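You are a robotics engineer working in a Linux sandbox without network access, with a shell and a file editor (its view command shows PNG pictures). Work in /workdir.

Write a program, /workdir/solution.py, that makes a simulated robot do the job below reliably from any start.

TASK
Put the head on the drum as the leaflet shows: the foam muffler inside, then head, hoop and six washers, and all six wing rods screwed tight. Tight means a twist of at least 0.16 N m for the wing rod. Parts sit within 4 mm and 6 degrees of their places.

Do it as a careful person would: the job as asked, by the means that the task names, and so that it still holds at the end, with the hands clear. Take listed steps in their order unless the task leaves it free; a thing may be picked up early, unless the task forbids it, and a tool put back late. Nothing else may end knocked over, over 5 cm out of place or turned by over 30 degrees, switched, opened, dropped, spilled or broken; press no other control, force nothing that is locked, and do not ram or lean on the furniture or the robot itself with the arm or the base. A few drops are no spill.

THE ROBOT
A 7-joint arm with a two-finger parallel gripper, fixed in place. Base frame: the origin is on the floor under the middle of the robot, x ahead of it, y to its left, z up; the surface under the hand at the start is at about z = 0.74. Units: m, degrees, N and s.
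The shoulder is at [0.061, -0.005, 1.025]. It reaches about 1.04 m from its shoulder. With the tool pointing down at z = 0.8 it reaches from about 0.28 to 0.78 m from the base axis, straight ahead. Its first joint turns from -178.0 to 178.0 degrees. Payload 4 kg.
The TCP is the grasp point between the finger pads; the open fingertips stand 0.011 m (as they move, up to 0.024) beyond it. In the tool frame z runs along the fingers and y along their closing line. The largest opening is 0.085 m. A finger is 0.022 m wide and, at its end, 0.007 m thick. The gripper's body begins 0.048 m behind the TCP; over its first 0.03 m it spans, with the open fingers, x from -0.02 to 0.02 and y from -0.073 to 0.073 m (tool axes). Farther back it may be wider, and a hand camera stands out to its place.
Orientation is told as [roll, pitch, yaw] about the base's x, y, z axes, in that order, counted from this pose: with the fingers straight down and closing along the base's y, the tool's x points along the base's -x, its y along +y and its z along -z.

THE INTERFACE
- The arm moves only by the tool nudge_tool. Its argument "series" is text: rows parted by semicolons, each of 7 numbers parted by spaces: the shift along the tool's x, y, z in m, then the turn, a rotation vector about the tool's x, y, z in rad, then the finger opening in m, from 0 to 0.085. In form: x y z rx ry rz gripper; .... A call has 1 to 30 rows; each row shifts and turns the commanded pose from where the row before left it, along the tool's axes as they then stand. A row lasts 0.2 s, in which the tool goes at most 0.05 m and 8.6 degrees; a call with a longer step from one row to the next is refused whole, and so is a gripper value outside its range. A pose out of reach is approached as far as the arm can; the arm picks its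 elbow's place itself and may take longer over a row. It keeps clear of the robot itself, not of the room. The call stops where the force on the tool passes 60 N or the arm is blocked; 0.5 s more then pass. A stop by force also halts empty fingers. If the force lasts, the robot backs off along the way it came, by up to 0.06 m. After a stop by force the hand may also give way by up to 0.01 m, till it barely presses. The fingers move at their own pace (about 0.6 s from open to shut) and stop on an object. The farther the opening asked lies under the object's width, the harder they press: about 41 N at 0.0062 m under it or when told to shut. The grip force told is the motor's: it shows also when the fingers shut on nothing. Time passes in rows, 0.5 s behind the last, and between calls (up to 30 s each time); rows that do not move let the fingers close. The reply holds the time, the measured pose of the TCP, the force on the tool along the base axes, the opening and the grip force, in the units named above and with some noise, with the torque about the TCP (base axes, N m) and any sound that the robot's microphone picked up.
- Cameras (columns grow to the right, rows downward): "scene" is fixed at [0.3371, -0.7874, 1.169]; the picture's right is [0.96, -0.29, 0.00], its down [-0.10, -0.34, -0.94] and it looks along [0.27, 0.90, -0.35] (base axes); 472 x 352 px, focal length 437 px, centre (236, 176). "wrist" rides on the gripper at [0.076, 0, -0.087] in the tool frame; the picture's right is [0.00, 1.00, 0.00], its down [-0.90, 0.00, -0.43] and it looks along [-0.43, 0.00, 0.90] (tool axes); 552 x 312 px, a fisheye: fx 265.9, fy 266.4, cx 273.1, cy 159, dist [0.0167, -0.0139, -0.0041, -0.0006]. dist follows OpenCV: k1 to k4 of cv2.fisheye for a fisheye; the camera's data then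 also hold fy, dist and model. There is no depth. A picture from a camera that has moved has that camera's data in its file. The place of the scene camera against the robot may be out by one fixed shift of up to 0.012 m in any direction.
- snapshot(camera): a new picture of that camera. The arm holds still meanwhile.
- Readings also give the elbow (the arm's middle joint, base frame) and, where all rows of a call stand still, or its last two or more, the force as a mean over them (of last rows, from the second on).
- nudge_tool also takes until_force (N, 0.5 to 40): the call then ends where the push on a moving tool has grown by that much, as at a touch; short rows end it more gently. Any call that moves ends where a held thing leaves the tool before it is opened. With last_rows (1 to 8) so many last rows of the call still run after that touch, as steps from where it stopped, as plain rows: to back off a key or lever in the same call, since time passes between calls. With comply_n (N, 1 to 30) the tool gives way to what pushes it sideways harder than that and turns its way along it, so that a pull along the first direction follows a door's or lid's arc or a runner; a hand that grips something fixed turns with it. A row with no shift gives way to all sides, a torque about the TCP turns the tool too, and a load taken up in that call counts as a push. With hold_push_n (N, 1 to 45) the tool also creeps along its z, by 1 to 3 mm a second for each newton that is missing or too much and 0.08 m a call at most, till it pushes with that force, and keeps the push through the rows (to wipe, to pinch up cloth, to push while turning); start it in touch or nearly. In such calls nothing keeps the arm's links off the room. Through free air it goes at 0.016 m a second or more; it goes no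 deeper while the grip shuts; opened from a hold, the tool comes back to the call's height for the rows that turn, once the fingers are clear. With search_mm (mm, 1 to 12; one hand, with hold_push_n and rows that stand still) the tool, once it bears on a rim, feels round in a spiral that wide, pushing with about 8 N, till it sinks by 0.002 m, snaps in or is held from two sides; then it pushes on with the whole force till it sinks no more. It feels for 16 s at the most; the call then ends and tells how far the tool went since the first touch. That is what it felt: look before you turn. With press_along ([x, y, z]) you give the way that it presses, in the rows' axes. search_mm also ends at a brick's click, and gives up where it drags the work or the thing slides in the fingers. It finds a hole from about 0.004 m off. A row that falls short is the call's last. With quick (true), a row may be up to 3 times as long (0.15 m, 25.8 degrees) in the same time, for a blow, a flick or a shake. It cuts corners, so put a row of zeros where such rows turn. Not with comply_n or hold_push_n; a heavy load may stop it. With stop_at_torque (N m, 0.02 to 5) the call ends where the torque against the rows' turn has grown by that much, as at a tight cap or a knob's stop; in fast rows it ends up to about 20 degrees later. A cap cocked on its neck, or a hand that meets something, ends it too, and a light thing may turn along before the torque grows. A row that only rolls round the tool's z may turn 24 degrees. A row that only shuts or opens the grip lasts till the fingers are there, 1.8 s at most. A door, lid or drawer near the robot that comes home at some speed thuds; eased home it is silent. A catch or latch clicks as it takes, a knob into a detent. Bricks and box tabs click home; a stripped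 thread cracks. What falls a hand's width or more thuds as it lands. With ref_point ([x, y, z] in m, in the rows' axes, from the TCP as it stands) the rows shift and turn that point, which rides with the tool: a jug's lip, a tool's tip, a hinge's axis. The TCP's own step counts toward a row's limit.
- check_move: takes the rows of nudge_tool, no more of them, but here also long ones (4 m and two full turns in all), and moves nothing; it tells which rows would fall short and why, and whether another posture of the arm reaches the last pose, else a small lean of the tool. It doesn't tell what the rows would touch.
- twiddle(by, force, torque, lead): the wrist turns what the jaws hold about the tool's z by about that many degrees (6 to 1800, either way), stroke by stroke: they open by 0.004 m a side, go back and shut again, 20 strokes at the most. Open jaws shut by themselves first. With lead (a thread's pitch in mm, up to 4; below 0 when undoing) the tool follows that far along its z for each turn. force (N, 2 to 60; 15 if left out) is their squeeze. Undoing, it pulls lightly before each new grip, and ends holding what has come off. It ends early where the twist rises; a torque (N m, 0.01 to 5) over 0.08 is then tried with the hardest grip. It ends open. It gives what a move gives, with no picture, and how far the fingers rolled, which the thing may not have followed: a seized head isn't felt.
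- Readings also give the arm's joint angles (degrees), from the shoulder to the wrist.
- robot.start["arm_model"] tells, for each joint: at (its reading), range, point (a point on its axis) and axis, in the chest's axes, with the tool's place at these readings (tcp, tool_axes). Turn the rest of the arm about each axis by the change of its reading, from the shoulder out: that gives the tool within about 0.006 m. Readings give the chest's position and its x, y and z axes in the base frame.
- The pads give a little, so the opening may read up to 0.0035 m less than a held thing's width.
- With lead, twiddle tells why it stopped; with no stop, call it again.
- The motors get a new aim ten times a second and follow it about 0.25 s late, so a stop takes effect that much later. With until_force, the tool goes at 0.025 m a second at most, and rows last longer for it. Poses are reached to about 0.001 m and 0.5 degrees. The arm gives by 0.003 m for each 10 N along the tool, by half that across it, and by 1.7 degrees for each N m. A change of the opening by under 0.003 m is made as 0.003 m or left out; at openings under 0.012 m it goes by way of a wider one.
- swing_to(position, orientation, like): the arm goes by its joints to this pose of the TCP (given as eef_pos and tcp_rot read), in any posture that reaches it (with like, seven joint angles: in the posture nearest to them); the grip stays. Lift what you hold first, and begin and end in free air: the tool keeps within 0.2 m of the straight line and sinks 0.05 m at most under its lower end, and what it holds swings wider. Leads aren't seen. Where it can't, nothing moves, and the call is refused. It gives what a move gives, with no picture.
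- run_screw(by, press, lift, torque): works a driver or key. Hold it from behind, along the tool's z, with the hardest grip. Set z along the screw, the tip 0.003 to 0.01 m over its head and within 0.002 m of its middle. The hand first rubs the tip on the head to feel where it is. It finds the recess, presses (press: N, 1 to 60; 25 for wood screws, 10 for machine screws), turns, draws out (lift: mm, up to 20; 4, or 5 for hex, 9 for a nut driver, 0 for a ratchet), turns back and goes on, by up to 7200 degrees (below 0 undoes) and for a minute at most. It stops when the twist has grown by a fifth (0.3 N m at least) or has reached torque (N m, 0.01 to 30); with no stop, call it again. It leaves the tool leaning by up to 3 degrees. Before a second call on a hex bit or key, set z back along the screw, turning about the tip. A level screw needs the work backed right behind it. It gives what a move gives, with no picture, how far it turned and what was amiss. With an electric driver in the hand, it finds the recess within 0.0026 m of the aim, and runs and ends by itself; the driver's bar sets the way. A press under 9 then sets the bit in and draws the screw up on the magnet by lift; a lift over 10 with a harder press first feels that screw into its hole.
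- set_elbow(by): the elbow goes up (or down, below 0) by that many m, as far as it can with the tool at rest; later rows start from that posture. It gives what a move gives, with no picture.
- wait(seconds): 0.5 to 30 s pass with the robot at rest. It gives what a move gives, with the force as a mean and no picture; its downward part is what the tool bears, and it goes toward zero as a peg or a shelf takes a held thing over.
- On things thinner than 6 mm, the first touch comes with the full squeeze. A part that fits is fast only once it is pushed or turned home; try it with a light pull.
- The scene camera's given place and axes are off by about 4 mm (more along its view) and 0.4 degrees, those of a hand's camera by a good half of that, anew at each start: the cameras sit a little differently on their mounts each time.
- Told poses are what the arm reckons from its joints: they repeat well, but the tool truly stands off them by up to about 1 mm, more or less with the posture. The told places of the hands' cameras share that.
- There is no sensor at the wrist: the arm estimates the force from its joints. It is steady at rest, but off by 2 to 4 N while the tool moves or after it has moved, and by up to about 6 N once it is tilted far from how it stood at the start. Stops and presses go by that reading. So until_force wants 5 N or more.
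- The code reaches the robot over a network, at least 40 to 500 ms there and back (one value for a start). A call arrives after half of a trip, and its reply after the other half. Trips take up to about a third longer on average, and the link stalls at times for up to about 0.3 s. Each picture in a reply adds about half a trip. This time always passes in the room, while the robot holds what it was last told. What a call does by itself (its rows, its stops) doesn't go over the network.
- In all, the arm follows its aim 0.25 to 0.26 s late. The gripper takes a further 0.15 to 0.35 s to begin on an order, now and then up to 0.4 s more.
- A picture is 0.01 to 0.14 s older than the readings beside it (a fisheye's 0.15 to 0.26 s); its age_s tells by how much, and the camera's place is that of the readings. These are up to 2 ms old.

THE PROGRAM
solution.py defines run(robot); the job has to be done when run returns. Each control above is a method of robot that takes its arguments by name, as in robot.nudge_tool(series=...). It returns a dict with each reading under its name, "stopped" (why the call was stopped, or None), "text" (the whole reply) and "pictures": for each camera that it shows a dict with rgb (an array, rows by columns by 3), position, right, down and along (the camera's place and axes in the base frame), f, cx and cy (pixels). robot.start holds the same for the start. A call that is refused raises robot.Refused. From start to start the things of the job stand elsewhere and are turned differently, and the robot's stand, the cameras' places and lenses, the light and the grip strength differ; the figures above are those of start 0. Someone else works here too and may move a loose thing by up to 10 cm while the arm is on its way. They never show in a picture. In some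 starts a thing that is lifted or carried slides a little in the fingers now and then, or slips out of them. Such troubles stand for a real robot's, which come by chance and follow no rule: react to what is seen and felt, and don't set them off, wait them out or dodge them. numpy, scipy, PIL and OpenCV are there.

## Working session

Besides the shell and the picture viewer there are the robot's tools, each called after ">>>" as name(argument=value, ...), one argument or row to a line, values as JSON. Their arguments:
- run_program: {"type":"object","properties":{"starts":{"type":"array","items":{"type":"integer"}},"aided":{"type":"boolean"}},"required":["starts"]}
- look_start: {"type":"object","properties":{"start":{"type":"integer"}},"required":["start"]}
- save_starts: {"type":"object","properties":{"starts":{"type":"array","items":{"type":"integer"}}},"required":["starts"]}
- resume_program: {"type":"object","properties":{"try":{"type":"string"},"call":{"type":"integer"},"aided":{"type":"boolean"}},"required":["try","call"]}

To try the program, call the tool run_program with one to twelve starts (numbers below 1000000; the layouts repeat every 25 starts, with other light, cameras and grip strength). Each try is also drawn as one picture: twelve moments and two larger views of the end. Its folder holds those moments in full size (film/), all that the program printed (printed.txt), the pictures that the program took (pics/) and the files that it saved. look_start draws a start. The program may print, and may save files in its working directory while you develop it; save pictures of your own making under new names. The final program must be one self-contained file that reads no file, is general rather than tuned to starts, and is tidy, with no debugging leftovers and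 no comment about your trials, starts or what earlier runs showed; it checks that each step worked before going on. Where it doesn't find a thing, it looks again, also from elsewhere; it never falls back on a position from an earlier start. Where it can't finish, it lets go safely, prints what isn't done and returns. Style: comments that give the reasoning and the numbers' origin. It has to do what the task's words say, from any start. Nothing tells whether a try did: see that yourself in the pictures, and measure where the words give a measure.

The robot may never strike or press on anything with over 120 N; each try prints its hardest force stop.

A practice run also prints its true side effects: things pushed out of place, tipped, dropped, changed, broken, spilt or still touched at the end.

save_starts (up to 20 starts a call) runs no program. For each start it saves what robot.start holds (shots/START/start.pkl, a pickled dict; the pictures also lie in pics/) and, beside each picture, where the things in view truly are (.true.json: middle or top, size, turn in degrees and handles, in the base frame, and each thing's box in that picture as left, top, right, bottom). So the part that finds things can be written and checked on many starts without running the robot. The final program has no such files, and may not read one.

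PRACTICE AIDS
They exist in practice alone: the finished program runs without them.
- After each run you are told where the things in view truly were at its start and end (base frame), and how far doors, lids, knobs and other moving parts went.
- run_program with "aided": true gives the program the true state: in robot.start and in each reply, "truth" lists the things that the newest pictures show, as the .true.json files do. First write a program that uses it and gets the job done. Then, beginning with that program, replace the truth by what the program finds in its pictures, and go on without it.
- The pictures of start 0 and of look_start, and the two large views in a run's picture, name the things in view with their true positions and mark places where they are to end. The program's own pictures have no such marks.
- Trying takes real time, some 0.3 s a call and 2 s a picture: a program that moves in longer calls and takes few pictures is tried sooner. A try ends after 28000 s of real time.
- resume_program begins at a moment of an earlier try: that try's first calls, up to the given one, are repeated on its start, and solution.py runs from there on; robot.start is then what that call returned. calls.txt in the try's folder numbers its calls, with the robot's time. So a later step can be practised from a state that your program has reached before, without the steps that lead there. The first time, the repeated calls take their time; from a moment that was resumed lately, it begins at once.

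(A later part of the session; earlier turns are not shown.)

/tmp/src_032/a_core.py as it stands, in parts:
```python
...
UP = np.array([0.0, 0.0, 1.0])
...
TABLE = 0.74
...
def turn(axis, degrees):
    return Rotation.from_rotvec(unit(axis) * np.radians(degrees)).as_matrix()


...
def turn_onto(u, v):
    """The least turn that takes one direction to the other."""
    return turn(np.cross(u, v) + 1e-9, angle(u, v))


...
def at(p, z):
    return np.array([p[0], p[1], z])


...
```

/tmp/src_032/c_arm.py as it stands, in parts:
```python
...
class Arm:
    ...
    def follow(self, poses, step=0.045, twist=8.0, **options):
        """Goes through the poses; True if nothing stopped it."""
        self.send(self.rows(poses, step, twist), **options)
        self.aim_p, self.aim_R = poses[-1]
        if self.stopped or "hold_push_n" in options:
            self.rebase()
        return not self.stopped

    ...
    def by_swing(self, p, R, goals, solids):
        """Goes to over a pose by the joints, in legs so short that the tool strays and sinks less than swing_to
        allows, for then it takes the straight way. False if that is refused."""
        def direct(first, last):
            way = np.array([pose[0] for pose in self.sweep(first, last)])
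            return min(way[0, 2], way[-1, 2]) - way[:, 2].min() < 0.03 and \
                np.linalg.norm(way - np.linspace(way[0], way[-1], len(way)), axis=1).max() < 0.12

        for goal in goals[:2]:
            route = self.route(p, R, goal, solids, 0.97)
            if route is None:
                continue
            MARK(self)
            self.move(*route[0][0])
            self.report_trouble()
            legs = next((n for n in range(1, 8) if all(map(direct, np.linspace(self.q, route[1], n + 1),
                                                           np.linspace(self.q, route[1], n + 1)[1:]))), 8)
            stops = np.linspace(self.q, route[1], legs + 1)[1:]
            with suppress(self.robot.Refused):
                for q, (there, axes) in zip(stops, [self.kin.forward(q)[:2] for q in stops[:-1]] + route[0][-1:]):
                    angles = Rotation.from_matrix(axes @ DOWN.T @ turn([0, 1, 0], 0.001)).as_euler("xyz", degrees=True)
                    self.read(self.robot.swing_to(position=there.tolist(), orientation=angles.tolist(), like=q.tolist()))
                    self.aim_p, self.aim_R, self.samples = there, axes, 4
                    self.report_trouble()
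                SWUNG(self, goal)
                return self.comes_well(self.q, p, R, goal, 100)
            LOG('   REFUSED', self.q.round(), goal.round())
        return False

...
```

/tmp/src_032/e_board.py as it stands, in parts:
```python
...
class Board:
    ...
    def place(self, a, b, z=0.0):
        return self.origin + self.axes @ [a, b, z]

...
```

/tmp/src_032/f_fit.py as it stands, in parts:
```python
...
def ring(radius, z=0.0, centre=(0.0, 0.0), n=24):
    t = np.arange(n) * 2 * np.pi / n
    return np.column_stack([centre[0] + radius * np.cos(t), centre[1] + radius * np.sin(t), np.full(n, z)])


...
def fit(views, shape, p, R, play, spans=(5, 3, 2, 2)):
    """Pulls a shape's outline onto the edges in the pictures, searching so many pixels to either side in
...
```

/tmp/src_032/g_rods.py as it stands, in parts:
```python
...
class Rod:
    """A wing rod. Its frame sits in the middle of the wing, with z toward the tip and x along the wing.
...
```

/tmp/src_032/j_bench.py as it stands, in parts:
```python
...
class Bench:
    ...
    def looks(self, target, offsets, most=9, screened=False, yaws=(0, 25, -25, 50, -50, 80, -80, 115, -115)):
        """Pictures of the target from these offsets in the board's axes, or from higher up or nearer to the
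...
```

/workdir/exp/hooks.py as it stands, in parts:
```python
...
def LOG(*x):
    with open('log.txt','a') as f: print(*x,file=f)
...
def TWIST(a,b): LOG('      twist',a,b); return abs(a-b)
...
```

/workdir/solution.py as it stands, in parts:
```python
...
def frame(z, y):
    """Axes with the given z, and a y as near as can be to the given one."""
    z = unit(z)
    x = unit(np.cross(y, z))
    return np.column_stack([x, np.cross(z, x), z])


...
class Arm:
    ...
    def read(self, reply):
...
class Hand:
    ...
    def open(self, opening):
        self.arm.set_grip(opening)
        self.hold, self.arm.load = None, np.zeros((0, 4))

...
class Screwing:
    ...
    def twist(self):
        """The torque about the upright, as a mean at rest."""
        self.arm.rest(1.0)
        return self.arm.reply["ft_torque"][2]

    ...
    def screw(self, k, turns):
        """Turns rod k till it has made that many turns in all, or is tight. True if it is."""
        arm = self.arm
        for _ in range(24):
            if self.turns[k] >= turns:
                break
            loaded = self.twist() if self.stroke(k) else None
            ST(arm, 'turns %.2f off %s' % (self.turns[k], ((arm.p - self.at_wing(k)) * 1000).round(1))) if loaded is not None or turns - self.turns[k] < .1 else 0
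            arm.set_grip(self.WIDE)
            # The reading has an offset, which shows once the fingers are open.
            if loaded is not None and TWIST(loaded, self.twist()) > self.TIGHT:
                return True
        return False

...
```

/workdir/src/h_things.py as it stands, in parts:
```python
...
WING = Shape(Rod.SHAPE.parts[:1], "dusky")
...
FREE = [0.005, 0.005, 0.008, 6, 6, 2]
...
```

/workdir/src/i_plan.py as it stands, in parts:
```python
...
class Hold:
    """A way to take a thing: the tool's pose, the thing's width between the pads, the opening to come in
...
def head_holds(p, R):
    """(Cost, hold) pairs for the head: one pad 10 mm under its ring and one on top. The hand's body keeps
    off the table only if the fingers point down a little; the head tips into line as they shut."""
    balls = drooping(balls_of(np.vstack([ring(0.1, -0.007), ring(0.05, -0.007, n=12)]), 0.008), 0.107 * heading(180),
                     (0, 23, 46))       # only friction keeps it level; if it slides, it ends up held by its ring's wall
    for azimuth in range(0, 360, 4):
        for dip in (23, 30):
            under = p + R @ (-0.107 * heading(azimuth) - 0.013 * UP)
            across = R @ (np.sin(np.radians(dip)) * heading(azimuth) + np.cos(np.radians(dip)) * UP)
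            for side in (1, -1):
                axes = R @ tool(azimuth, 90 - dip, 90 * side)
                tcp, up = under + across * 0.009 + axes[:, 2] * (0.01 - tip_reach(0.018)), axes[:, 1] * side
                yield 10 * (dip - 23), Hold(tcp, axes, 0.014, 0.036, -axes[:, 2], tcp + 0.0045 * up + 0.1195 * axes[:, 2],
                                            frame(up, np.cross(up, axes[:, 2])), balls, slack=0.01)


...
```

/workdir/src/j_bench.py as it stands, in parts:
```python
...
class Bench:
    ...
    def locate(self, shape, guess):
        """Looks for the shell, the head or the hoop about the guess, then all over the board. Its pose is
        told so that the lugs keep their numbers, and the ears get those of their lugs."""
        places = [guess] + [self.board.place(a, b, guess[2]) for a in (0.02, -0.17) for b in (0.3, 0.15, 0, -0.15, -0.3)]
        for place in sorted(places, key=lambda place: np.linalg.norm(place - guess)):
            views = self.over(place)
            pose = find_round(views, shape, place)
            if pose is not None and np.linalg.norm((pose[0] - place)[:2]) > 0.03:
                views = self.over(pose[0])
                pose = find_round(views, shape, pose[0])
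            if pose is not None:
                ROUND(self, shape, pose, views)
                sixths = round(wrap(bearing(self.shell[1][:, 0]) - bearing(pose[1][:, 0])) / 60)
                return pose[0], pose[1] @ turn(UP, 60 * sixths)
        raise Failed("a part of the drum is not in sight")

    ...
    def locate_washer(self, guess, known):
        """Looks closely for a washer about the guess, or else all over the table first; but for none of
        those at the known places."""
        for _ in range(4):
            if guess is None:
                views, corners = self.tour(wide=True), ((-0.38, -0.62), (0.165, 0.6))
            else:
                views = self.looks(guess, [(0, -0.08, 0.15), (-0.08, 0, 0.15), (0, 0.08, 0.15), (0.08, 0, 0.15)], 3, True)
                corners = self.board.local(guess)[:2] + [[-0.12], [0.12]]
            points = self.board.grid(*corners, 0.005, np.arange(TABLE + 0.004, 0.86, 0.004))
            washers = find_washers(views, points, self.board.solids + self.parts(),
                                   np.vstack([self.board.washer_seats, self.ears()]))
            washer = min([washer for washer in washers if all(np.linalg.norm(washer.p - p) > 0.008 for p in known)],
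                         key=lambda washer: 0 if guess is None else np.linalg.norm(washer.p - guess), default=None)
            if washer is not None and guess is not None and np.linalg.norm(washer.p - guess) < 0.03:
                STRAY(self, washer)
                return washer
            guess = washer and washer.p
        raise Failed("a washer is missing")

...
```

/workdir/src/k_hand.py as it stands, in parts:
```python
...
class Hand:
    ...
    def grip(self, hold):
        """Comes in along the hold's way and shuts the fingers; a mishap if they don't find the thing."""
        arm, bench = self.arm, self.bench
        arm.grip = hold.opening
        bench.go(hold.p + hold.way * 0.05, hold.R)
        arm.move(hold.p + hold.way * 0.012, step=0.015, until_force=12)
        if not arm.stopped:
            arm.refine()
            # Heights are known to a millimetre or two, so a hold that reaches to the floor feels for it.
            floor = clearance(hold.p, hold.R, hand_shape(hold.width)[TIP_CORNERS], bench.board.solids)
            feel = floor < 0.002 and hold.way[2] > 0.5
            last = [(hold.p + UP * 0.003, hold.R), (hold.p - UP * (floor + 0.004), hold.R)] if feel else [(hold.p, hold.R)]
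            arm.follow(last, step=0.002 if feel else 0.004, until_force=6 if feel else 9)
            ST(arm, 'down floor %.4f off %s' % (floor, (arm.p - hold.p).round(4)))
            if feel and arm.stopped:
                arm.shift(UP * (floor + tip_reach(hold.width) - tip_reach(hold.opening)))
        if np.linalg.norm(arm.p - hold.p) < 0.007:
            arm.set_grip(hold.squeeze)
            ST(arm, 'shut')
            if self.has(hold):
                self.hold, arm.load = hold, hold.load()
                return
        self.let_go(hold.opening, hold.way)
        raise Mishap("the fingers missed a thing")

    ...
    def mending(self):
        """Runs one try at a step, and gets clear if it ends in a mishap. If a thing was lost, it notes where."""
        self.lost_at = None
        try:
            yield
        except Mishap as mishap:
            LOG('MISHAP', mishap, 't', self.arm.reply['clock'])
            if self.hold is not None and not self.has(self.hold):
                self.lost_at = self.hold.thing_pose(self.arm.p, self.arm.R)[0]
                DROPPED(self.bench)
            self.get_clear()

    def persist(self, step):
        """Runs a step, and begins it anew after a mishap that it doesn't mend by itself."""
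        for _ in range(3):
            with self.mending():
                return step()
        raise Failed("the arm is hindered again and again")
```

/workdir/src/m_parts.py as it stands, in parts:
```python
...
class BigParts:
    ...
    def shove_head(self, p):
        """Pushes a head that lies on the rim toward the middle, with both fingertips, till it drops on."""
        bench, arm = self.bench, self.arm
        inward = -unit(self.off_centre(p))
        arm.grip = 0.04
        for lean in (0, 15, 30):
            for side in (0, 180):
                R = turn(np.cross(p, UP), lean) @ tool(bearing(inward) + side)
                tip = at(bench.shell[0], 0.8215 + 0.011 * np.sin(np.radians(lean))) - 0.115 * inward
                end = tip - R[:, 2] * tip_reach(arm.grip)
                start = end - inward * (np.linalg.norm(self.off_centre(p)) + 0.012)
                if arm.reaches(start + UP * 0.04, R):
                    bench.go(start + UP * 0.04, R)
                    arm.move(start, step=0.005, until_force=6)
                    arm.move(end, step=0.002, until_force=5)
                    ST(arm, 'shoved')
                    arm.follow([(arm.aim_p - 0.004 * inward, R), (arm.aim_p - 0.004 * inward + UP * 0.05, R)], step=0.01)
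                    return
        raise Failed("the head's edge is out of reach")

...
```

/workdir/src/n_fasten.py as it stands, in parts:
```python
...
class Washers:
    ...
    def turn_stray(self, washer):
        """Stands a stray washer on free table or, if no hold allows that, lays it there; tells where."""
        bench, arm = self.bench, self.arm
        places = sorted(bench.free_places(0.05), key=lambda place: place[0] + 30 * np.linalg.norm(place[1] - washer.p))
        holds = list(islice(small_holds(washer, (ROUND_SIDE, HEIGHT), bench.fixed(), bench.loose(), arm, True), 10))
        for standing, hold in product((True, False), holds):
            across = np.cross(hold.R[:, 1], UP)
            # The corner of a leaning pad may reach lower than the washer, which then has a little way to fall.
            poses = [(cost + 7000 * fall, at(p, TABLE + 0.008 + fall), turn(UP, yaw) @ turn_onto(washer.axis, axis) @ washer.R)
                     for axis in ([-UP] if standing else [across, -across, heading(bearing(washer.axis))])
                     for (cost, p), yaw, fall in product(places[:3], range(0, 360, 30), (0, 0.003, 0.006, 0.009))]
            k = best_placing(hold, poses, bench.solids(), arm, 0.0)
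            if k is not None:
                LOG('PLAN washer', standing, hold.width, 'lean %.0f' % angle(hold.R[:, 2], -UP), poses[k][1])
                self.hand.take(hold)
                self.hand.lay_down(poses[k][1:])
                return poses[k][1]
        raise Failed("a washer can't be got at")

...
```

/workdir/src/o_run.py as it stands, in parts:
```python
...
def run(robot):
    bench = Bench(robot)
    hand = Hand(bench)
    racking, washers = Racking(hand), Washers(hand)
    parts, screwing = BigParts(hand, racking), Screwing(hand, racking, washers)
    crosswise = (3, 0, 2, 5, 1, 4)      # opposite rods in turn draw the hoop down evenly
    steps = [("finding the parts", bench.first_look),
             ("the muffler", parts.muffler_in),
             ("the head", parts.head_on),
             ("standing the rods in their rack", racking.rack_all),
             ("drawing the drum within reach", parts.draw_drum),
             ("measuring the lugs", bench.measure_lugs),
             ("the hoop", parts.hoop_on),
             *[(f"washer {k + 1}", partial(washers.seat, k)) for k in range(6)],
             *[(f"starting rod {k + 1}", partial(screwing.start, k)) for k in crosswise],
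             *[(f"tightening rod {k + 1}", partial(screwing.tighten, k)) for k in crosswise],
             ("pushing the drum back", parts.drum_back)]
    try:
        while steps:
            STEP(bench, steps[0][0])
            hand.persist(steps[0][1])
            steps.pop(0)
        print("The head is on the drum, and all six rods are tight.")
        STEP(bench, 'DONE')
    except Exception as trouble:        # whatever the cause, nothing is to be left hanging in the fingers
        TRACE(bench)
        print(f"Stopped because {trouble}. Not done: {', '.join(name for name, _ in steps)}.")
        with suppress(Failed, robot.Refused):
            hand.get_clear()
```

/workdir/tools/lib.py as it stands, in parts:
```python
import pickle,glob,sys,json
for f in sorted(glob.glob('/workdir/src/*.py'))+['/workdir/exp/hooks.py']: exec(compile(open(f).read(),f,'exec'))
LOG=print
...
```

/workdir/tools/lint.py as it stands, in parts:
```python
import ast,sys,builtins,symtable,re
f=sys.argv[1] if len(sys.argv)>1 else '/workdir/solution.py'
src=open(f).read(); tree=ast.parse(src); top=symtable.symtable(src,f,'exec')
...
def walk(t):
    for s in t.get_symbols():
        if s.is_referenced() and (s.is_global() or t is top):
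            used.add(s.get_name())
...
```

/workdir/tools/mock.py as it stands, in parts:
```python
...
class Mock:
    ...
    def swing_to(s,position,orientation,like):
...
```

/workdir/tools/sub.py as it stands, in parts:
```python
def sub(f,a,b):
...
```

```bash
cd /workdir && cat > tools/final.py <<'E'
"""Builds the final program from src/: drops every statement that calls a dev hook."""
import ast, glob, re, sys
hooks = {n.name for n in ast.parse(open('/workdir/exp/hooks.py').read()).body if isinstance(n, ast.FunctionDef)}
text = open('/workdir/exp/head.txt').read() + ''.join(open(f).read() for f in sorted(glob.glob('/workdir/src/*.py')))
text = text.replace('TWIST(loaded, self.twist())', 'abs(loaded - self.twist())')
lines, drop = text.split('\n'), set()
def hook(node):
    v = node.value if isinstance(node, ast.Expr) else None
    v = v.body if isinstance(v, ast.IfExp) else v
    return isinstance(v, ast.Call) and isinstance(v.func, ast.Name) and v.func.id in hooks
for parent in ast.walk(ast.parse(text)):
    for field in ('body', 'orelse', 'finalbody'):
        body = getattr(parent, field, None)
        if isinstance(body, list) and body:
            assert not all(map(hook, body)), ('only hooks at', body[0].lineno, lines[body[0].lineno - 1])
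            for node in filter(hook, body):
                drop.update(range(node.lineno - 1, node.end_lineno))
text = '\n'.join(line for i, line in enumerate(lines) if i not in drop)
tree = ast.parse(text)
left = {n.id for n in ast.walk(tree) if isinstance(n, ast.Name)} & (hooks | {'_t', 'pickle', 'open'})
assert not left, left
out = sys.argv[1] if len(sys.argv) > 1 else '/workdir/solution.py'
open(out, 'w').write(text)
print(out, len(text.split('\n')), 'lines; over 120:', [i + 1 for i, l in enumerate(text.split('\n')) if len(l) > 120])
for f in ast.walk(tree):
    if isinstance(f, ast.FunctionDef):
        stored = {n.id for n in ast.walk(f) if isinstance(n, ast.Name) and isinstance(n.ctx, ast.Store)} | {a.arg for a in f.args.args}
        loaded = {n.id for n in ast.walk(f) if isinstance(n, ast.Name) and isinstance(n.ctx, ast.Load)}
        if stored - loaded - {'_', 'self'}: print('unused in', f.name, stored - loaded - {'_', 'self'})
E
cat > exp/head.txt <<'E'
"""Puts the head on the practice drum: muffler, head, hoop, six washers and six wing rods, screwed tight.

All is found with the hand's camera, by fitting the parts' outlines to its pictures; the row of washers on the
work board serves to calibrate it. The loose rods are first stood in their rack, since they can be screwed in only
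when held from above, and the drum is drawn within upright reach for that and pushed back at the end. Each step looks
or feels whether it has worked, and is tried again if not. Units: m, degrees, N and s, in the base frame.
"""
E
python3 tools/final.py /tmp/final.py; python3 tools/lint.py /tmp/final.py; cat src/f_fit.py src/g_rods.py
```

```text
/tmp/final.py 2627 lines; over 120: [479, 1079, 1149, 1161, 1391, 1702, 1740, 1788, 2184, 2346]
unused in seek {'score'}
unused globals ['run']
unused attrs [('Arm', 'direct'), ('Arm', 'pose'), ('Face', 'covered')]


# ---------------------------------------------------------------------------- fitting shapes to pictures

def ring(radius, z=0.0, centre=(0.0, 0.0), n=24):
    t = np.arange(n) * 2 * np.pi / n
    return np.column_stack([centre[0] + radius * np.cos(t), centre[1] + radius * np.sin(t), np.full(n, z)])


def barrel(radius, low, high, n=24):
    return np.vstack([ring(radius, low, n=n), ring(radius, high, n=n)])


def balls_of(points, radius):
    return np.column_stack([points, np.full(len(points), radius)])


class Shape:
    """What a thing looks like: convex parts in its own frame, and the paint (a channel of View) that is
    high on it. Of a solid only the common outline of the parts shows, else each part's own; outlines
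    between the `hidden` radii are left out."""

    def __init__(self, parts, paint=None, solid=True, hidden=(0, 0)):
        self.parts, self.paint, self.solid, self.hidden = parts, paint, solid, hidden


def outline(view, shape, p, R):
    """Visible points along the shape's outline, in its frame, with their outward normals in the picture."""
    hulls, points, normals, owner = [], [], [], []
    for k, part in enumerate(shape.parts):
        pixels = view.project(p + part @ R.T)
        order = cv2.convexHull(pixels.astype(np.float32), returnPoints=False).ravel()
        order = np.append(order, order[0])
        sides = np.diff(pixels[order], axis=0)
        lengths = np.hypot(*sides.T) + 1e-9
        outward = sides[:, ::-1] * [1, -1] / lengths[:, None]
        hulls.append((outward, (outward * pixels[order[:-1]]).sum(1)))
        walked = np.cumsum(lengths)
        marks = np.linspace(0, walked[-1], int(np.clip(walked[-1] / 2.5, 8, 120)), endpoint=False)
        i = np.searchsorted(walked, marks, side="right")
        back = ((walked[i] - marks) / lengths[i])[:, None]
        points.append(part[order[i]] * back + part[order[i + 1]] * (1 - back))
        normals.append(outward[i])
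        owner.append(np.full(len(i), k))
    points, normals, owner = np.vstack(points), np.vstack(normals), np.concatenate(owner)
    world = p + points @ R.T
    pixels = view.project(world)
    radii = np.hypot(points[:, 0], points[:, 1])
    keep = view.shows(world, pixels) & ((radii <= shape.hidden[0]) | (radii >= shape.hidden[1]))
    if shape.solid:
        for k, (outward, offsets) in enumerate(hulls):
            keep &= (owner == k) | (((pixels + 1.5 * normals) @ outward.T - offsets).max(1) > 0)
    return points[keep], normals[keep]


def edges_near(view, paint, pixels, normals, span):
    """For each outline point, how far out along its normal the clearest edge lies, and how clear it is
    (0 to 1). A paint is a channel that is high inside the body; without one, any change of colour counts."""
    steps = np.arange(-span - 1, span + 1.1, 0.5)
    profile = view.sample(getattr(view, paint or "smooth"), pixels[:, None] + normals[:, None] * steps[:, None])
    drop = profile[:, :-4] - profile[:, 4:]
    if paint:
        drop = np.maximum(drop, 0)
    else:
        drop = np.linalg.norm(drop, axis=-1) / (profile.mean((1, 2))[:, None] + 20)
    steps = steps[2:-2]
    peaks = np.zeros(drop.shape, bool)
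    peaks[:, 1:-1] = (drop[:, 1:-1] >= drop[:, :-2]) & (drop[:, 1:-1] > drop[:, 2:])
    merit = peaks * drop / (drop + 0.25) * np.exp(-0.5 * (steps / span) ** 2)
    i, rows = np.clip(merit.argmax(1), 1, len(steps) - 2), np.arange(len(drop))
    before, top, after = drop[rows, i - 1], drop[rows, i], drop[rows, i + 1]
    fine = 0.25 * (after - before) / np.maximum(2 * top - before - after, 1e-6)
    return steps[i] + np.clip(fine, -0.25, 0.25), peaks[rows, i] * np.clip(top / 0.15 - 0.4, 0, 1)


def fit(views, shape, p, R, play, spans=(5, 3, 2, 2)):
    """Pulls a shape's outline onto the edges in the pictures, searching so many pixels to either side in
    each round. The paint tells which edge is meant, but misplaces it by a pixel, so the narrow rounds do
    without. `play` is how far the guess may be out along and about the base axes (m, degrees; 0 holds it).
    Gives the pose and the share of the visible outline that lies on an edge."""
    scale = np.r_[play[:3], np.radians(play[3:])]
    x, share = np.zeros(6), 0.0

    def pose(x):
        return p + x[:3] * scale[:3], Rotation.from_rotvec(x[3:] * scale[3:]).as_matrix() @ R

    for span in spans:
        here, axes = pose(x)
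        slopes, misses, clear = [], [], []
        for view in views:
            points, normals = outline(view, shape, here, axes)
            if not len(points):
                continue
            arms = points @ axes.T
            pixels = view.project(here + arms)
            miss, clearness = edges_near(view, shape.paint if span > 2 else None, pixels, normals, span)
            push = np.stack([((view.project(here + arms + 1e-4 * e) - pixels) * normals).sum(1) / 1e-4
                             for e in np.eye(3)], 1)
            slopes.append(np.hstack([push, np.cross(arms, push)]) * scale)
            misses.append(miss)
            clear.append(clearness)
        if sum(map(len, misses)) < 8:
            return p, R, 0.0
        J, miss, clear = np.vstack(slopes), np.concatenate(misses), np.concatenate(clear)
        step = np.zeros(6)
        for width in span * np.array([2.0, 0.8, 0.5, 0.35, 0.3]):
            # Neighbouring points err together, so each counts as if it were a few pixels unsure.
            weight = 0.3 * clear / (1 + ((miss - J @ step) / width) ** 2) ** 2
            step = np.linalg.solve(J.T @ (J * weight[:, None]) + np.eye(6), J.T @ (weight * miss) - x)
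        x = x + step
        share = np.mean(clear * (np.abs(miss - J @ step) < 1))
    return (*pose(x), share)


def seek(views, paint, marks, guess, reach, yaws, lifts):
    """Slides, turns and lifts a pattern of marks (x, y, z, weight) within reach of the guess to where it
    gathers most paint."""
    steps = np.arange(-reach, reach + 0.001, 0.003)
    grid = guess + np.array([(x, y, z) for x in steps for y in steps for z in lifts])
    images = [cv2.GaussianBlur(getattr(view, paint), (0, 0), 1.5) * view.free for view in views]
    scores = np.zeros((len(yaws), len(grid)))
    for score, yaw in zip(scores, yaws):
        points = grid[:, None] + marks[:, :3] @ turn(UP, yaw).T
        for view, image in zip(views, images):
            score += view.sample(image, view.project(points)) @ marks[:, 3]
    k, i = np.unravel_index(np.argmax(scores), scores.shape)
    return grid[i], turn(UP, yaws[k])


def votes(views, images, points):
    """The mean of the images over the pictures that show each point. Near pictures count more, and one
    picture alone is held in doubt."""
    total, weights = np.zeros(len(points)), np.zeros(len(points))
    for view, image in zip(views, images):
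        pixels = view.project(points)
        weight = view.shows(points, pixels) * 0.06 / ((points - view.origin) ** 2).sum(1)
        total += weight * view.sample(image, pixels)
        weights += weight
    return total / (weights + 1)


def peaks(points, scores, least, apart):
    """The best-scoring points, no two nearer than `apart`."""
    points = points[scores > least][np.argsort(-scores[scores > least])]
    found = []
    while len(points):
        found.append(points[0])
        points = points[np.linalg.norm(points - points[0], axis=1) > apart]
    return found


# ---------------------------------------------------------------------------- finding the wing rods

class Rod:
    """A wing rod. Its frame sits in the middle of the wing, with z toward the tip and x along the wing.
    The wing is 32 x 7 mm and reaches from z = -7 to 9 mm, then come a neck, a collar and the shank."""
    TOP, COLLAR, TIP = -0.007, 0.023, 0.058
    SHAPE = Shape([np.array([(sx * x, sy * 0.0035, z) for sx in (-1, 1) for sy in (-1, 1) for x, z in
                             ((0.0145, -0.007), (0.016, -0.005), (0.016, 0.0035), (0.0145, 0.0055), (0.005, 0.009))]),
                   barrel(0.0038, 0.009, 0.02, 12), barrel(0.0063, 0.02, COLLAR, 12),
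                   np.vstack([barrel(0.00225, COLLAR, 0.054, 12), ring(0.001, TIP, n=6)])], "rod")
    STEM_SHAPE = Shape(SHAPE.parts[2:], "rod")
    # Balls that fill the wing and the stem.
    WING = np.array([(x, y, z, 0.0015) for x in np.linspace(-0.0135, 0.0135, 6) for y in (-0.002, 0.002)
                     for z in (-0.005, -0.0005, 0.004)])
    STEM = np.array([(0, 0, z, 0.004 if z < 0.023 else 0.00225) for z in np.linspace(0.011, 0.056, 16)])
    BALLS = np.vstack([WING, STEM])

    def __init__(self, p, R, hole=None, merit=0.0, share=0.0):
        self.p, self.R, self.hole, self.merit, self.share = p, R, hole, merit, share
        self.axis, self.tip = R[:, 2], p + R[:, 2] * self.TIP
        self.score = merit + 400 * share        # a rod in plain view has about 650
        neck, collar = p + 0.007 * self.axis, p + self.COLLAR * self.axis
        self.solids = [Box(p, R, [0.016, 0.0035, 0.007]), Cylinder(neck, collar, 0.005),
                       Cylinder(collar, self.tip, 0.00225)]

    def parts(self):
        return [self.p + part @ self.R.T for part in self.SHAPE.parts]

    def polished(self, views, play):
        p, R, share = fit(views, self.SHAPE, self.p, self.R, play, spans=(3, 2, 2))
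        return Rod(p, R, self.hole, self.merit, share)


def rod_merit(views, evidence, places, axes):
    """For rods at these poses: the area (mm2, as a mean over the pictures) of rod-like pixels that each
    would cover, less that of others."""
    points = places[:, None] + Rod.BALLS[:, :3] @ axes.transpose(0, 2, 1)
    n, merit = len(Rod.WING), np.zeros(len(places))
    for view, image in zip(views, evidence):
        sight = np.abs(unit(places.mean(0) - view.origin) @ axes)
        pixels = view.project(points)
        values = view.sample(image, pixels) * view.shows(points, pixels)
        merit += values[:, :n].mean(1) * (sight @ [7 * 14, 32 * 14, 32 * 7])
        merit += values[:, n:] @ Rod.STEM[:, 3] * 6000 * np.sqrt(1.0001 - sight[:, 2] ** 2)
    return merit / len(views)


def loose_rod(views, evidence, spot, solids, seed):
    """The rod that best fits the pictures with its wing near the spot: random tries, narrowed down in
    rounds about the best few of them. Cutting into a solid or floating costs merit."""
    rng = np.random.default_rng(seed)
    axes = Rotation.random(1500, rng).as_matrix()
    rise = axes[:, 2, 2]        # its tip may point down or a little up, or it may stand on its wing
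    axes = axes[((rise < 0.5) | (rise > 0.9)) & (spot[2] + Rod.TIP * rise > TABLE - 0.008)]
    places = spot + rng.normal(0, 0.002 * (seed + 1), (len(axes), 3))
    for spread, kept in ((1, 24), (0.8, 16), (0.6, 10), (0.45, 6), (0.3, 4), (0.2, 3), (0.1, 2), (0, 1)):
        gap = clearance(places, axes, Rod.BALLS, solids)
        merit = rod_merit(views, evidence, places, axes) - 20000 * np.maximum(np.abs(gap) - 0.0015, 0)
        best = np.resize(np.argsort(-merit)[:kept], 300)
        size = spread * (np.arange(300) >= kept)[:, None] * rng.uniform(0.3, 1.2, (300, 1))
        places = places[best] + size * rng.normal(0, 0.003, (300, 3))
        axes = axes[best] @ Rotation.from_rotvec(size * rng.normal(0, [0.12, 0.12, 0.5], (300, 3))).as_matrix()
    return Rod(places[0], axes[0], None, merit.max()).polished(views, [0.002] * 3 + [8] * 3)


def settled(rod, views, solids):
    """Pictures tell a rod's slope only to 3 degrees, which is 3 mm at its tip. But one that lies flat rests on its
    wing and its collar: then it slopes up by 6 degrees, and the wing's middle is 4.2 mm over the floor."""
    R = frame(heading(bearing(rod.axis)) + UP * np.tan(np.radians(6)), UP)
    for floor in (TABLE, Board.TOP, Board.RACK_TOP, FILM_TOP):
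        p = at(rod.p, floor + 0.0042)
        if abs(rod.p[2] - p[2]) < 0.005 and angle(rod.axis, R[:, 2]) < 7 and abs(rod.R[2, 0]) < 0.2 \
                and abs(clearance(p, R, Rod.BALLS, solids)) < 0.001:
            flat = Rod(p, R, None, rod.merit).polished(views, [0.002, 0.002, 0, 0, 0, 5])
            return flat if flat.share > rod.share - 0.1 else rod
    return rod


def rod_evidence(view):
    return (cv2.GaussianBlur(view.rod, (0, 0), 1.0) - 0.4) * view.free


def film_evidence(view, centre):
    """The like for the top of the drum, where a rod is darker than the film and lighter than its black dot."""
    pixels = np.dstack(np.meshgrid(np.arange(view.width), np.arange(view.height)))
    radius, log = np.linalg.norm(view.on_level(pixels, centre[2]) - centre, axis=-1), view.log[..., 1]
    film, dot = (radius > 0.035) & (radius < 0.097) & (view.free > 0), (radius < 0.029) & (view.free > 0)
    odd = np.where(dot, log - np.median(log[dot] if dot.any() else 0), cv2.dilate(log * film, np.ones((25, 25))) - log)
    return np.float32(np.clip((odd - 0.2) / 0.3, 0, 1) - 0.4) * (film | dot) * (view.red < 0.2)


def erase(view, image, parts):
    """Blanks what the picture shows of these convex parts."""
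    mask = np.zeros(image.shape, np.uint8)
    for part in parts:
        cv2.fillConvexPoly(mask, cv2.convexHull(view.project(part).round().astype(np.int32)), 1)
    image[cv2.dilate(mask, np.ones((5, 5))) > 0] = 0


def seen_hole(view, hole):
    """Where an empty hole of the rack shows in the picture, if it does."""
    if angle(view.origin - hole, UP) < 35:
        p, _, share = fit([view], HOLE, hole, np.eye(3), [0.006, 0.006, 0, 0, 0, 0], (7, 4, 2, 2))
        around = view.project(p + ring(0.0055))        # bare wood, or it is a rod's neck in its collar
        if share > 0.85 and view.sample(view.free, around).min() > 0.5 and view.sample(view.rod, around).mean() < 0.25:
            return p
    return None


def racked_rod(view, board, k):
    """The rod that a picture from above shows in this hole of the rack, if any."""
    hole, axes = board.rack_holes[k], np.array([frame(-UP, heading(yaw)) for yaw in range(0, 180, 5)])
    place = hole + UP * Rod.COLLAR
    merit = rod_merit([view], [rod_evidence(view)], np.tile(place, (len(axes), 1)), axes)
    rod = Rod(place, axes[merit.argmax()], k, merit.max()).polished([view], [0.002, 0.002, 0, 0, 0, 8])
    REJECT(rod, rod.merit > 25 and rod.share > 0.5)
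    return rod if rod.merit > 25 and rod.share > 0.5 and seen_hole(view, hole) is None else None


def find_rods(views, evidence, board, corner, far_corner, floors, others, least):
    """All loose rods of at least that score whose wings are in this part of the board's frame, on the table or
    one of the floors, and not in one of the other things."""
    def blobs(points):
        return votes(views, [cv2.GaussianBlur(image, (0, 0), 3.5) for image in evidence], points)

    rods = []
    points = board.grid(corner, far_corner, 0.004, np.arange(TABLE + 0.004, 0.86, 0.005))
    # A wing is at most half its length off what it rests on, or a neck's length over the rack.
    gap = gaps(points[:, None], 0, floors)
    points = points[(gap > 0.002) & ((gap < 0.018) | (board.rack.distance(points) < 0.03))]
    points = points[gaps(points[:, None], 0, others) > 0.002]
    for spot in peaks(points, blobs(points), 0.05, 0.012)[:40]:
        near = [k for k, view in enumerate(views) if view.shows(spot, view.project(spot))]
        near = sorted(near, key=lambda k: np.linalg.norm(views[k].origin - spot))[:4]
        if len(near) < 2 or blobs(spot[None])[0] < 0.04:        # it was part of a rod found before
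            continue
        tries = []
        for seed in range(5):
            tries.append(loose_rod([views[k] for k in near], [evidence[k] for k in near], spot, floors + others, seed))
            rod = max(tries, key=lambda rod: rod.score)
            if rod.share > 0.65 or rod.merit < 25 * seed:       # plainly right, or nothing there
                break
        REJECT(rod, rod.merit > 90 and rod.share > 0.3 and rod.score > least)
        if rod.merit > 90 and rod.share > 0.3 and rod.score > least:
            rods.append(settled(rod, [views[k] for k in near], floors))
            for view, image in zip(views, evidence):
                erase(view, image, rods[-1].parts())
    return rods
```

```bash
cd /workdir && cat src/h_things.py
```

```text
# ---------------------------------------------------------------------------- finding the other things

def six(radius=0.121):
    """The places of the lugs or the ears about the drum's axis."""
    return np.array([radius * heading(60 * k) for k in range(6)])


def marks(*rings):
    return np.vstack([np.column_stack([points, np.full(len(points), weight / len(points))])
                      for points, weight in rings])


def spots(inner, outer):
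    """Marks for six round steel parts: paint at the inner radius and none at the outer, away from the drum."""
    on = np.vstack([ring(inner, centre=c, n=4) for c in six()])
    off = np.vstack([ring(outer, centre=c, n=6) for c in six()])
    return marks((on, 1), (off[np.hypot(off[:, 0], off[:, 1]) > 0.12], -1))


# The frames of the shell, the hoop and the head are at the lugs' tops, the ears' tops and the film.
LUG_TOP, EAR_TOP, FILM_TOP, SHELL_FLOOR = 0.812, 0.828, 0.830, 0.766        # with all parts in place
EAR_ON_BOARD, FILM_ON_PEDESTAL = 0.768, 0.800
WALL = (0.09, 0.116)        # between these radii the lugs and ears merge into their walls
SHELL = Shape([ring(r, centre=c) for c in six() for r in (0.008, 0.0045)], solid=False, hidden=WALL)
HOOP = Shape([ring(r, centre=c) for c in six() for r in (0.012, 0.0047)], solid=False, hidden=WALL)
EAR = Shape(HOOP.parts[:2], solid=False, hidden=WALL)
LUG = Shape(SHELL.parts[:2], solid=False, hidden=WALL)
HEAD = Shape([ring(0.032, n=48), barrel(0.107, -0.013, -0.004, 96)], solid=False)       # its dot and its ring
DRUM = Shape(HOOP.parts[::2] + [ring(0.032, FILM_TOP - EAR_TOP, n=48)], solid=False, hidden=WALL)
HOLE = Shape([ring(0.0028)], "dark")
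WASHER = Shape([barrel(0.008, -0.0045, 0.0045)], "red")      # its body; a stem goes 3 mm further down
WASHER_TOP = Shape(WASHER.parts + [ring(0.008, 0.0045), ring(0.0046, 0.0045)], solid=False)
WING = Shape(Rod.SHAPE.parts[:1], "dusky")
MUFFLER = Shape([barrel(0.0275, -0.0305, 0.0305, 48)], "foam")
STANDING_MUFFLER = Shape(MUFFLER.parts + [ring(0.0275, 0.0305, n=48)], "foam", solid=False)
PATTERNS = {SHELL: ("steel", spots(0.0055, 0.012), range(0, 60, 2)),
            HOOP: ("steel", spots(0.0085, 0.016), range(0, 60, 2)),
            DRUM: ("steel", spots(0.01, 0.02), range(0, 60, 2)),
            HEAD: ("dark", marks((ring(0.027), 1), (ring(0.012), 0.5), (ring(0.038), -1.5)), [0])}
FLAT = [0.003, 0.003, 0, 0, 0, 2]       # play for a thing that lies level at a known height
FREE = [0.005, 0.005, 0.008, 6, 6, 2]


def find_round(views, shape, guess):
    """The pose of the shell, the hoop or the head, or None: it is sought near the guess, then as far off as
    someone may have moved it, then at any height. It counts as level at the guess's height, which is more
    exact, unless a free pose fits the pictures clearly better."""
    paint, pattern, yaws = PATTERNS[shape]
    for reach, lifts in ((0.012, [0]), (0.12, [0]), (0.09, np.arange(0.752, 0.86, 0.012) - guess[2])):
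        p, R = seek(views, paint, pattern, guess, reach, yaws, lifts)
        level = fit(views, shape, at(p, guess[2]), R, FLAT, (4, 3, 2, 2))
        free = fit(views, shape, p, R, FREE, (14, 10, 7, 5, 3, 2, 2))
        if max(level[2], free[2]) < 0.68:       # it may be cocked, with one side resting on what it should be round
            free = max([free] + [fit(views, shape, free[0] + UP * 0.005, turn(axis, 5) @ free[1], FREE, (10, 7, 5, 3, 2, 2))
                                 for axis in ring(1, n=6)], key=lambda option: option[2])
        LOG('   round %.2f %.2f' % (level[2], free[2]), free[0].round(4), 'tilt %.1f' % angle(free[1][:, 2], UP))
        p, R, share = level if level[2] > free[2] - 0.13 else free
        if share > 0.58:
            return p, R
    return None


def red_spots(view):
    """The pixels at the middles of red blobs, with their areas."""
    red = ndimage.binary_fill_holes((view.red > 0.12) & (view.warm > 0.25) & (view.free > 0))
    _, _, stats, centres = cv2.connectedComponentsWithStats(red.astype(np.uint8))
    return zip(centres[1:], stats[1:, cv2.CC_STAT_AREA])


def level_washers(view, z):
    """The washers that stand level with their middles at this height, wholly in the picture."""
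    found = []
    for pixel, area in red_spots(view):
        p = view.on_level(pixel, z)
        radius = 0.008 * view.focal[0] / np.linalg.norm(p - view.origin)
        if 0.7 < area / (np.pi * radius ** 2) < 1.9:
            p, _, share = fit([view], WASHER, p, np.eye(3), FLAT, (3, 2, 2))
            if share > 0.6 and view.sample(view.free, view.project(p + ring(0.01))).min() > 0.5:
                found.append(p)
    return found


def washer_near(view, place):
    """The washer about this place in a picture from above, if there is one, and whether it stands level."""
    red = [view.on_level(pixel, place[2]) for pixel, area in red_spots(view) if area > 60]
    p = min(red, key=lambda p: np.linalg.norm(p - place), default=None)
    if p is None or np.linalg.norm(p - place) > 0.02:
        return None, False
    _, R, share = fit([view], WASHER_TOP, p, np.eye(3), [0.002, 0.002, 0, 20, 20, 0], (3, 3, 2, 2, 2))
    LOG('      washer tilt %.1f share %.2f' % (angle(R[:, 2], UP), share))
    return fit([view], WASHER, p, np.eye(3), FLAT, (3, 2, 2))[0], angle(R[:, 2], UP) < 8 and share > 0.72


class Washer:
    """A washer that lies about. Its frame sits in the middle of its body, with z toward the stem."""
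    SHAPE = Shape(WASHER.parts + [barrel(0.0038, 0.0045, 0.0075)], "red")
    BALLS = balls_of(np.vstack([barrel(0.007, -0.0035, 0.0035, 12), ring(0.0028, 0.0065, n=6)]), 0.001)
    hole = None

    def __init__(self, p, R):
        self.p, self.R, self.axis = p, R, R[:, 2]


def find_washers(views, points, solids, holes):
    """The washers among these points. One that stands has the same outline either way up; it is upside down
    if there is no room for the stem under it."""
    gap = gaps(points[:, None], 0, solids)
    points = points[(gap > 0.002) & (gap < 0.013)]
    images = [cv2.GaussianBlur(np.float32(view.red > 0.25), (0, 0), 5) for view in views]
    resting = [-UP, *ring(0.56, -0.83, n=6), *ring(1, n=12)]       # on its stem, on stem and rim, on its side
    for spot in peaks(points, votes(views, images, points), 0.25, 0.014)[:25]:
        near = sorted([view for view in views if view.shows(spot, view.project(spot))],
                      key=lambda view: np.linalg.norm(view.origin - spot))[:3]
        p, R, share = max((fit(near, Washer.SHAPE, spot, frame(axis, [0.6, 0.7, 0.1]), [0.003] * 3 + [15] * 3,
                               (8, 5, 3, 2, 2)) for axis in resting), key=lambda option: option[2])
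        gap = clearance(p, R, Washer.BALLS, solids)
        LOG('      stray', p, R[:, 2].round(2), 'share %.2f gap %.4f' % (share, gap), len(near))
        if R[2, 2] < -0.95 and gap < -0.0015 and np.linalg.norm((holes - p)[:, :2], axis=1).min() > 0.003:
            R = R @ DOWN
        if len(near) > 1 and share > 0.55 and abs(gap) < 0.0045:
            yield Washer(p, R)


def wing_near(view, place):
    """The upright rod whose wing is about this place in a picture from above, or None."""
    def points(lengths, widths):
        return np.array([(sx * x, sy * y, -Rod.TOP) for x in lengths for y in widths for sx in (-1, 1) for sy in (-1, 1)])

    def paint(p, R, points):
        return view.sample(view.dusky, view.project(p - points @ R.T))

    def merit(p, R, share):     # the ends are a small part of the outline, but tell where the rod's axis is
        return share + 0.5 * np.mean(paint(p, R, points([0.0145], [0.001])) - paint(p, R, points([0.018], [0.001])))

    on, off = points(np.linspace(0.002, 0.014, 4), [0.0015]), points(np.linspace(0.002, 0.014, 4), [0.0065])
    options = []
    for first in range(0, 180, 45):     # in the shade the chrome is dusky too, so each way round gets its fit
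        p, R = seek([view], "dusky", marks((on, 1), (off, -1)), place, 0.009, range(first, first + 45, 5), [0])
        options += [fit([view], WING, p + R[:, 0] * along, frame(-UP, R[:, 1]), [0.002, 0.002, 0, 0, 0, 6], (4, 3, 2, 2))
                    for along in (-0.005, -0.0025, 0, 0.0025, 0.005)]
    p, R, share = max(options, key=lambda option: merit(*option))
    LOG('      wing share %.2f merit %.2f inside %.2f' % (share, merit(p, R, share), np.percentile(paint(p, R, on), 15)))
    return Rod(p, R) if merit(p, R, share) > 0.8 and np.percentile(paint(p, R, on), 15) > 0.25 else None


def calibrate(views, board):
    """The camera's seat error and the board's place that best explain where the row of washers shows in
    pictures taken with the hand turned different ways. None if too few washers show."""
    z, seen = Board.STRIP_TOP + 0.0045, []
    for view in views:
        for p in level_washers(view, z):
            k = np.argmin([np.linalg.norm(p - seat) for seat in board.washer_seats])
            if np.linalg.norm(p - board.washer_seats[k]) < 0.022:
                seen.append((view, k, view.project(p)))
    if len(seen) < 8:
        return None
    # How far the camera may sit off (as stated), and the board as its outline gave it.
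    play = np.array([0.002, 0.002, 0.003, 0.004, 0.004, 0.004, 0.1, 0.1, 10])

    def misses(x):
        for view in views:
            view.seat(x[:6] * play[:6])
        seats = board.moved(*(x[6:] * play[6:])).washer_seats
        return np.concatenate([(view.project(at(seats[k], z)) - pixel) / 0.3 for view, k, pixel in seen] + [x])

    x = least_squares(misses, np.zeros(9), loss="soft_l1").x
    LOG('cal', len(seen), np.abs(misses(x)[:-9]).mean() * .3, x * play)
    return x[:6] * play[:6], board.moved(*(x[6:] * play[6:]))


def aligned(views, board):
    """The board turned about its washers and shifted so that the rack's holes are where they show."""
    pairs = [(seat, seat, 0.1) for seat in board.washer_seats]
    pairs += [(hole, seen_hole(view, hole), 1) for view in views for hole in board.rack_holes]
    pairs = [pair for pair in pairs if pair[1] is not None]

    def misses(x):
        other = board.moved(*x)
        return np.concatenate([(other.place(*board.local(old)) - new)[:2] * weight / 0.0005
                               for old, new, weight in pairs])

    LOG('aligned', len(pairs) - 6)
    return board.moved(*least_squares(misses, np.zeros(3), loss="cauchy", x_scale=[1e-3, 1e-3, 0.1]).x)


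def find_muffler(views, board, corner, far_corner):
    """The muffler's pose, standing or lying in this part of the board's frame, or None."""
    points = board.grid(corner, far_corner, 0.008, [0.768, 0.784, 0.797, 0.83])
    scores = votes(views, [cv2.GaussianBlur(view.foam, (0, 0), 14) for view in views], points)
    for spot in peaks(points, scores, 0.3, 0.04)[:3]:
        near = sorted(views, key=lambda view: np.linalg.norm(view.origin - spot))[:3]
        # It is judged by its paint alone, for in bright light it hardly stands out from the wood otherwise.
        options = [fit(near, MUFFLER, spot, R, [0.01] * 3 + [12] * 3, (14, 9, 5, 3, 3))
                   for R in [np.eye(3)] + [frame(heading(yaw), UP) for yaw in range(0, 180, 30)]]
        p, R, share = max(options, key=lambda option: option[2])
        LOG('   muffler', np.round([o[2] for o in options], 2), p.round(4), round(angle(R[:, 2], UP)))
        if share > 0.4:
            shape = STANDING_MUFFLER if abs(R[2, 2]) > 0.85 else MUFFLER
            return fit(near, shape, p, R if R[2, 2] > 0 else R @ DOWN, [0.003] * 3 + [5] * 3, (3, 2, 2, 2))[:2]
    return None


def find_cloths(views, board):
    """The cloths beyond either end of the board, as heaps."""
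    heaps = []
    for near, far in ((0.42, 0.7), (-0.7, -0.42)):
        points = board.grid((-0.36, near), (0.2, far), 0.012, np.arange(0.746, 0.81, 0.012))
        points = points[votes(views, [view.cloth for view in views], points) > 0.55]
        if len(points):
            heaps.append(Heap(points, 0.008))
    return heaps
```

```bash
cd /workdir && cat > /tmp/e.py <<'E'
exec(open('/workdir/tools/sub.py').read())
sub('src/c_arm.py',"""                    self.read(self.robot.swing_to(position=there.tolist(), orientation=angles.tolist(), like=q.tolist()))""",
"""                    self.read(self.robot.swing_to(position=there.tolist(), orientation=angles.tolist(),
                                                  like=q.tolist()))""")
sub('src/h_things.py',"""            free = max([free] + [fit(views, shape, free[0] + UP * 0.005, turn(axis, 5) @ free[1], FREE, (10, 7, 5, 3, 2, 2))
                                 for axis in ring(1, n=6)], key=lambda option: option[2])""",
"""            cocked = [fit(views, shape, free[0] + UP * 0.005, turn(axis, 5) @ free[1], FREE, (10, 7, 5, 3, 2, 2))
                      for axis in ring(1, n=6)]
            free = max([free] + cocked, key=lambda option: option[2])""")
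sub('src/h_things.py',"""        return np.array([(sx * x, sy * y, -Rod.TOP) for x in lengths for y in widths for sx in (-1, 1) for sy in (-1, 1)])""",
"""        return np.array([(sx * x, sy * y, -Rod.TOP) for x, y, sx, sy in product(lengths, widths, (-1, 1), (-1, 1))])""")
sub('src/h_things.py',"""        options += [fit([view], WING, p + R[:, 0] * along, frame(-UP, R[:, 1]), [0.002, 0.002, 0, 0, 0, 6], (4, 3, 2, 2))
                    for along in (-0.005, -0.0025, 0, 0.0025, 0.005)]""",
"""        options += [fit([view], WING, p + R[:, 0] * along, frame(-UP, R[:, 1]), [0.002, 0.002, 0, 0, 0, 6],
                        (4, 3, 2, 2)) for along in (-0.005, -0.0025, 0, 0.0025, 0.005)]""")
sub('src/i_plan.py',"""                yield 10 * (dip - 23), Hold(tcp, axes, 0.014, 0.036, -axes[:, 2], tcp + 0.0045 * up + 0.1195 * axes[:, 2],
                                            frame(up, np.cross(up, axes[:, 2])), balls, slack=0.01)""",
"""                held = tcp + 0.0045 * up + 0.1195 * axes[:, 2], frame(up, np.cross(up, axes[:, 2]))
                yield 10 * (dip - 23), Hold(tcp, axes, 0.014, 0.036, -axes[:, 2], *held, balls, slack=0.01)""")
sub('src/j_bench.py',"""        places = [guess] + [self.board.place(a, b, guess[2]) for a in (0.02, -0.17) for b in (0.3, 0.15, 0, -0.15, -0.3)]""",
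"""        places = [guess] + [self.board.place(a, b, guess[2])
                            for a in (0.02, -0.17) for b in (0.3, 0.15, 0, -0.15, -0.3)]""")
sub('src/j_bench.py',"""                views = self.looks(guess, [(0, -0.08, 0.15), (-0.08, 0, 0.15), (0, 0.08, 0.15), (0.08, 0, 0.15)], 3, True)""",
"""                offsets = [(0, -0.08, 0.15), (-0.08, 0, 0.15), (0, 0.08, 0.15), (0.08, 0, 0.15)]
                views = self.looks(guess, offsets, 3, screened=True)""")
sub('src/k_hand.py',"""            last = [(hold.p + UP * 0.003, hold.R), (hold.p - UP * (floor + 0.004), hold.R)] if feel else [(hold.p, hold.R)]
""","""            last = [(hold.p + UP * rise, hold.R) for rise in ((0.003, -floor - 0.004) if feel else (0,))]
""")
sub('src/m_parts.py',"""                    arm.follow([(arm.aim_p - 0.004 * inward, R), (arm.aim_p - 0.004 * inward + UP * 0.05, R)], step=0.01)""",
"""                    arm.follow([(arm.aim_p - 0.004 * inward + UP * rise, R) for rise in (0, 0.05)], step=0.01)""")
sub('src/n_fasten.py',"""            poses = [(cost + 7000 * fall, at(p, TABLE + 0.008 + fall), turn(UP, yaw) @ turn_onto(washer.axis, axis) @ washer.R)
""","""            poses = [(cost + 7000 * fall, at(p, TABLE + 0.008 + fall),
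                      turn(UP, yaw) @ turn_onto(washer.axis, axis) @ washer.R)
""")
sub('src/k_hand.py',"""            LOG('MISHAP', mishap, 't', self.arm.reply['clock'])
""","""            LOG('MISHAP', mishap, 't', self.arm.reply['clock'])
            print(f"At {self.arm.reply['clock']:.0f} s, {mishap}. Getting clear to try again.")
""")
sub('src/o_run.py',"""            hand.persist(steps[0][1])
            steps.pop(0)
""","""            hand.persist(steps[0][1])
            print(f"At {bench.arm.reply['clock']:.0f} s, done: {steps.pop(0)[0]}.")
""")
E
python3 /tmp/e.py && python3 tools/final.py /tmp/final.py; tools/mk.sh full; cat tools/sum.py | head -40
```

```text
/tmp/final.py 2633 lines; over 120: []
unused in seek {'score'}
import sys,glob,re,collections
for d in sorted(glob.glob('/workdir/runs/%s_*'%sys.argv[1])):
    L=open(d+'/log.txt').read().split('\n'); ph=collections.OrderedDict(); cur=None; t0=0; mis=collections.Counter(); n=collections.Counter()
    for l in L:
        m=re.match(r'===== (.*) t ([\d.]+) cpu',l)
        if m:
            if cur: ph[cur]=ph.get(cur,0)+float(m[2])-t0
            cur=m[1].replace('the ','').split()[0][:5]; t0=float(m[2])
        if l.startswith('MISHAP'): mis[cur+':'+re.sub(r' t [\d.]+$','',l[7:])[-22:]]+=1
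        for k in ('SWING','REFUSED','NOWAY','survey','DROPPED','no plan','searched','rows 70','rows 300','PLAN w','PLAN hoop'):
            if l.strip().startswith(k): n[k]+=1
    print(d[-3:],' '.join('%s %d'%kv for kv in ph.items()),cur); print('     ',dict(n)); 
    if mis: print('     ',dict(mis))
```

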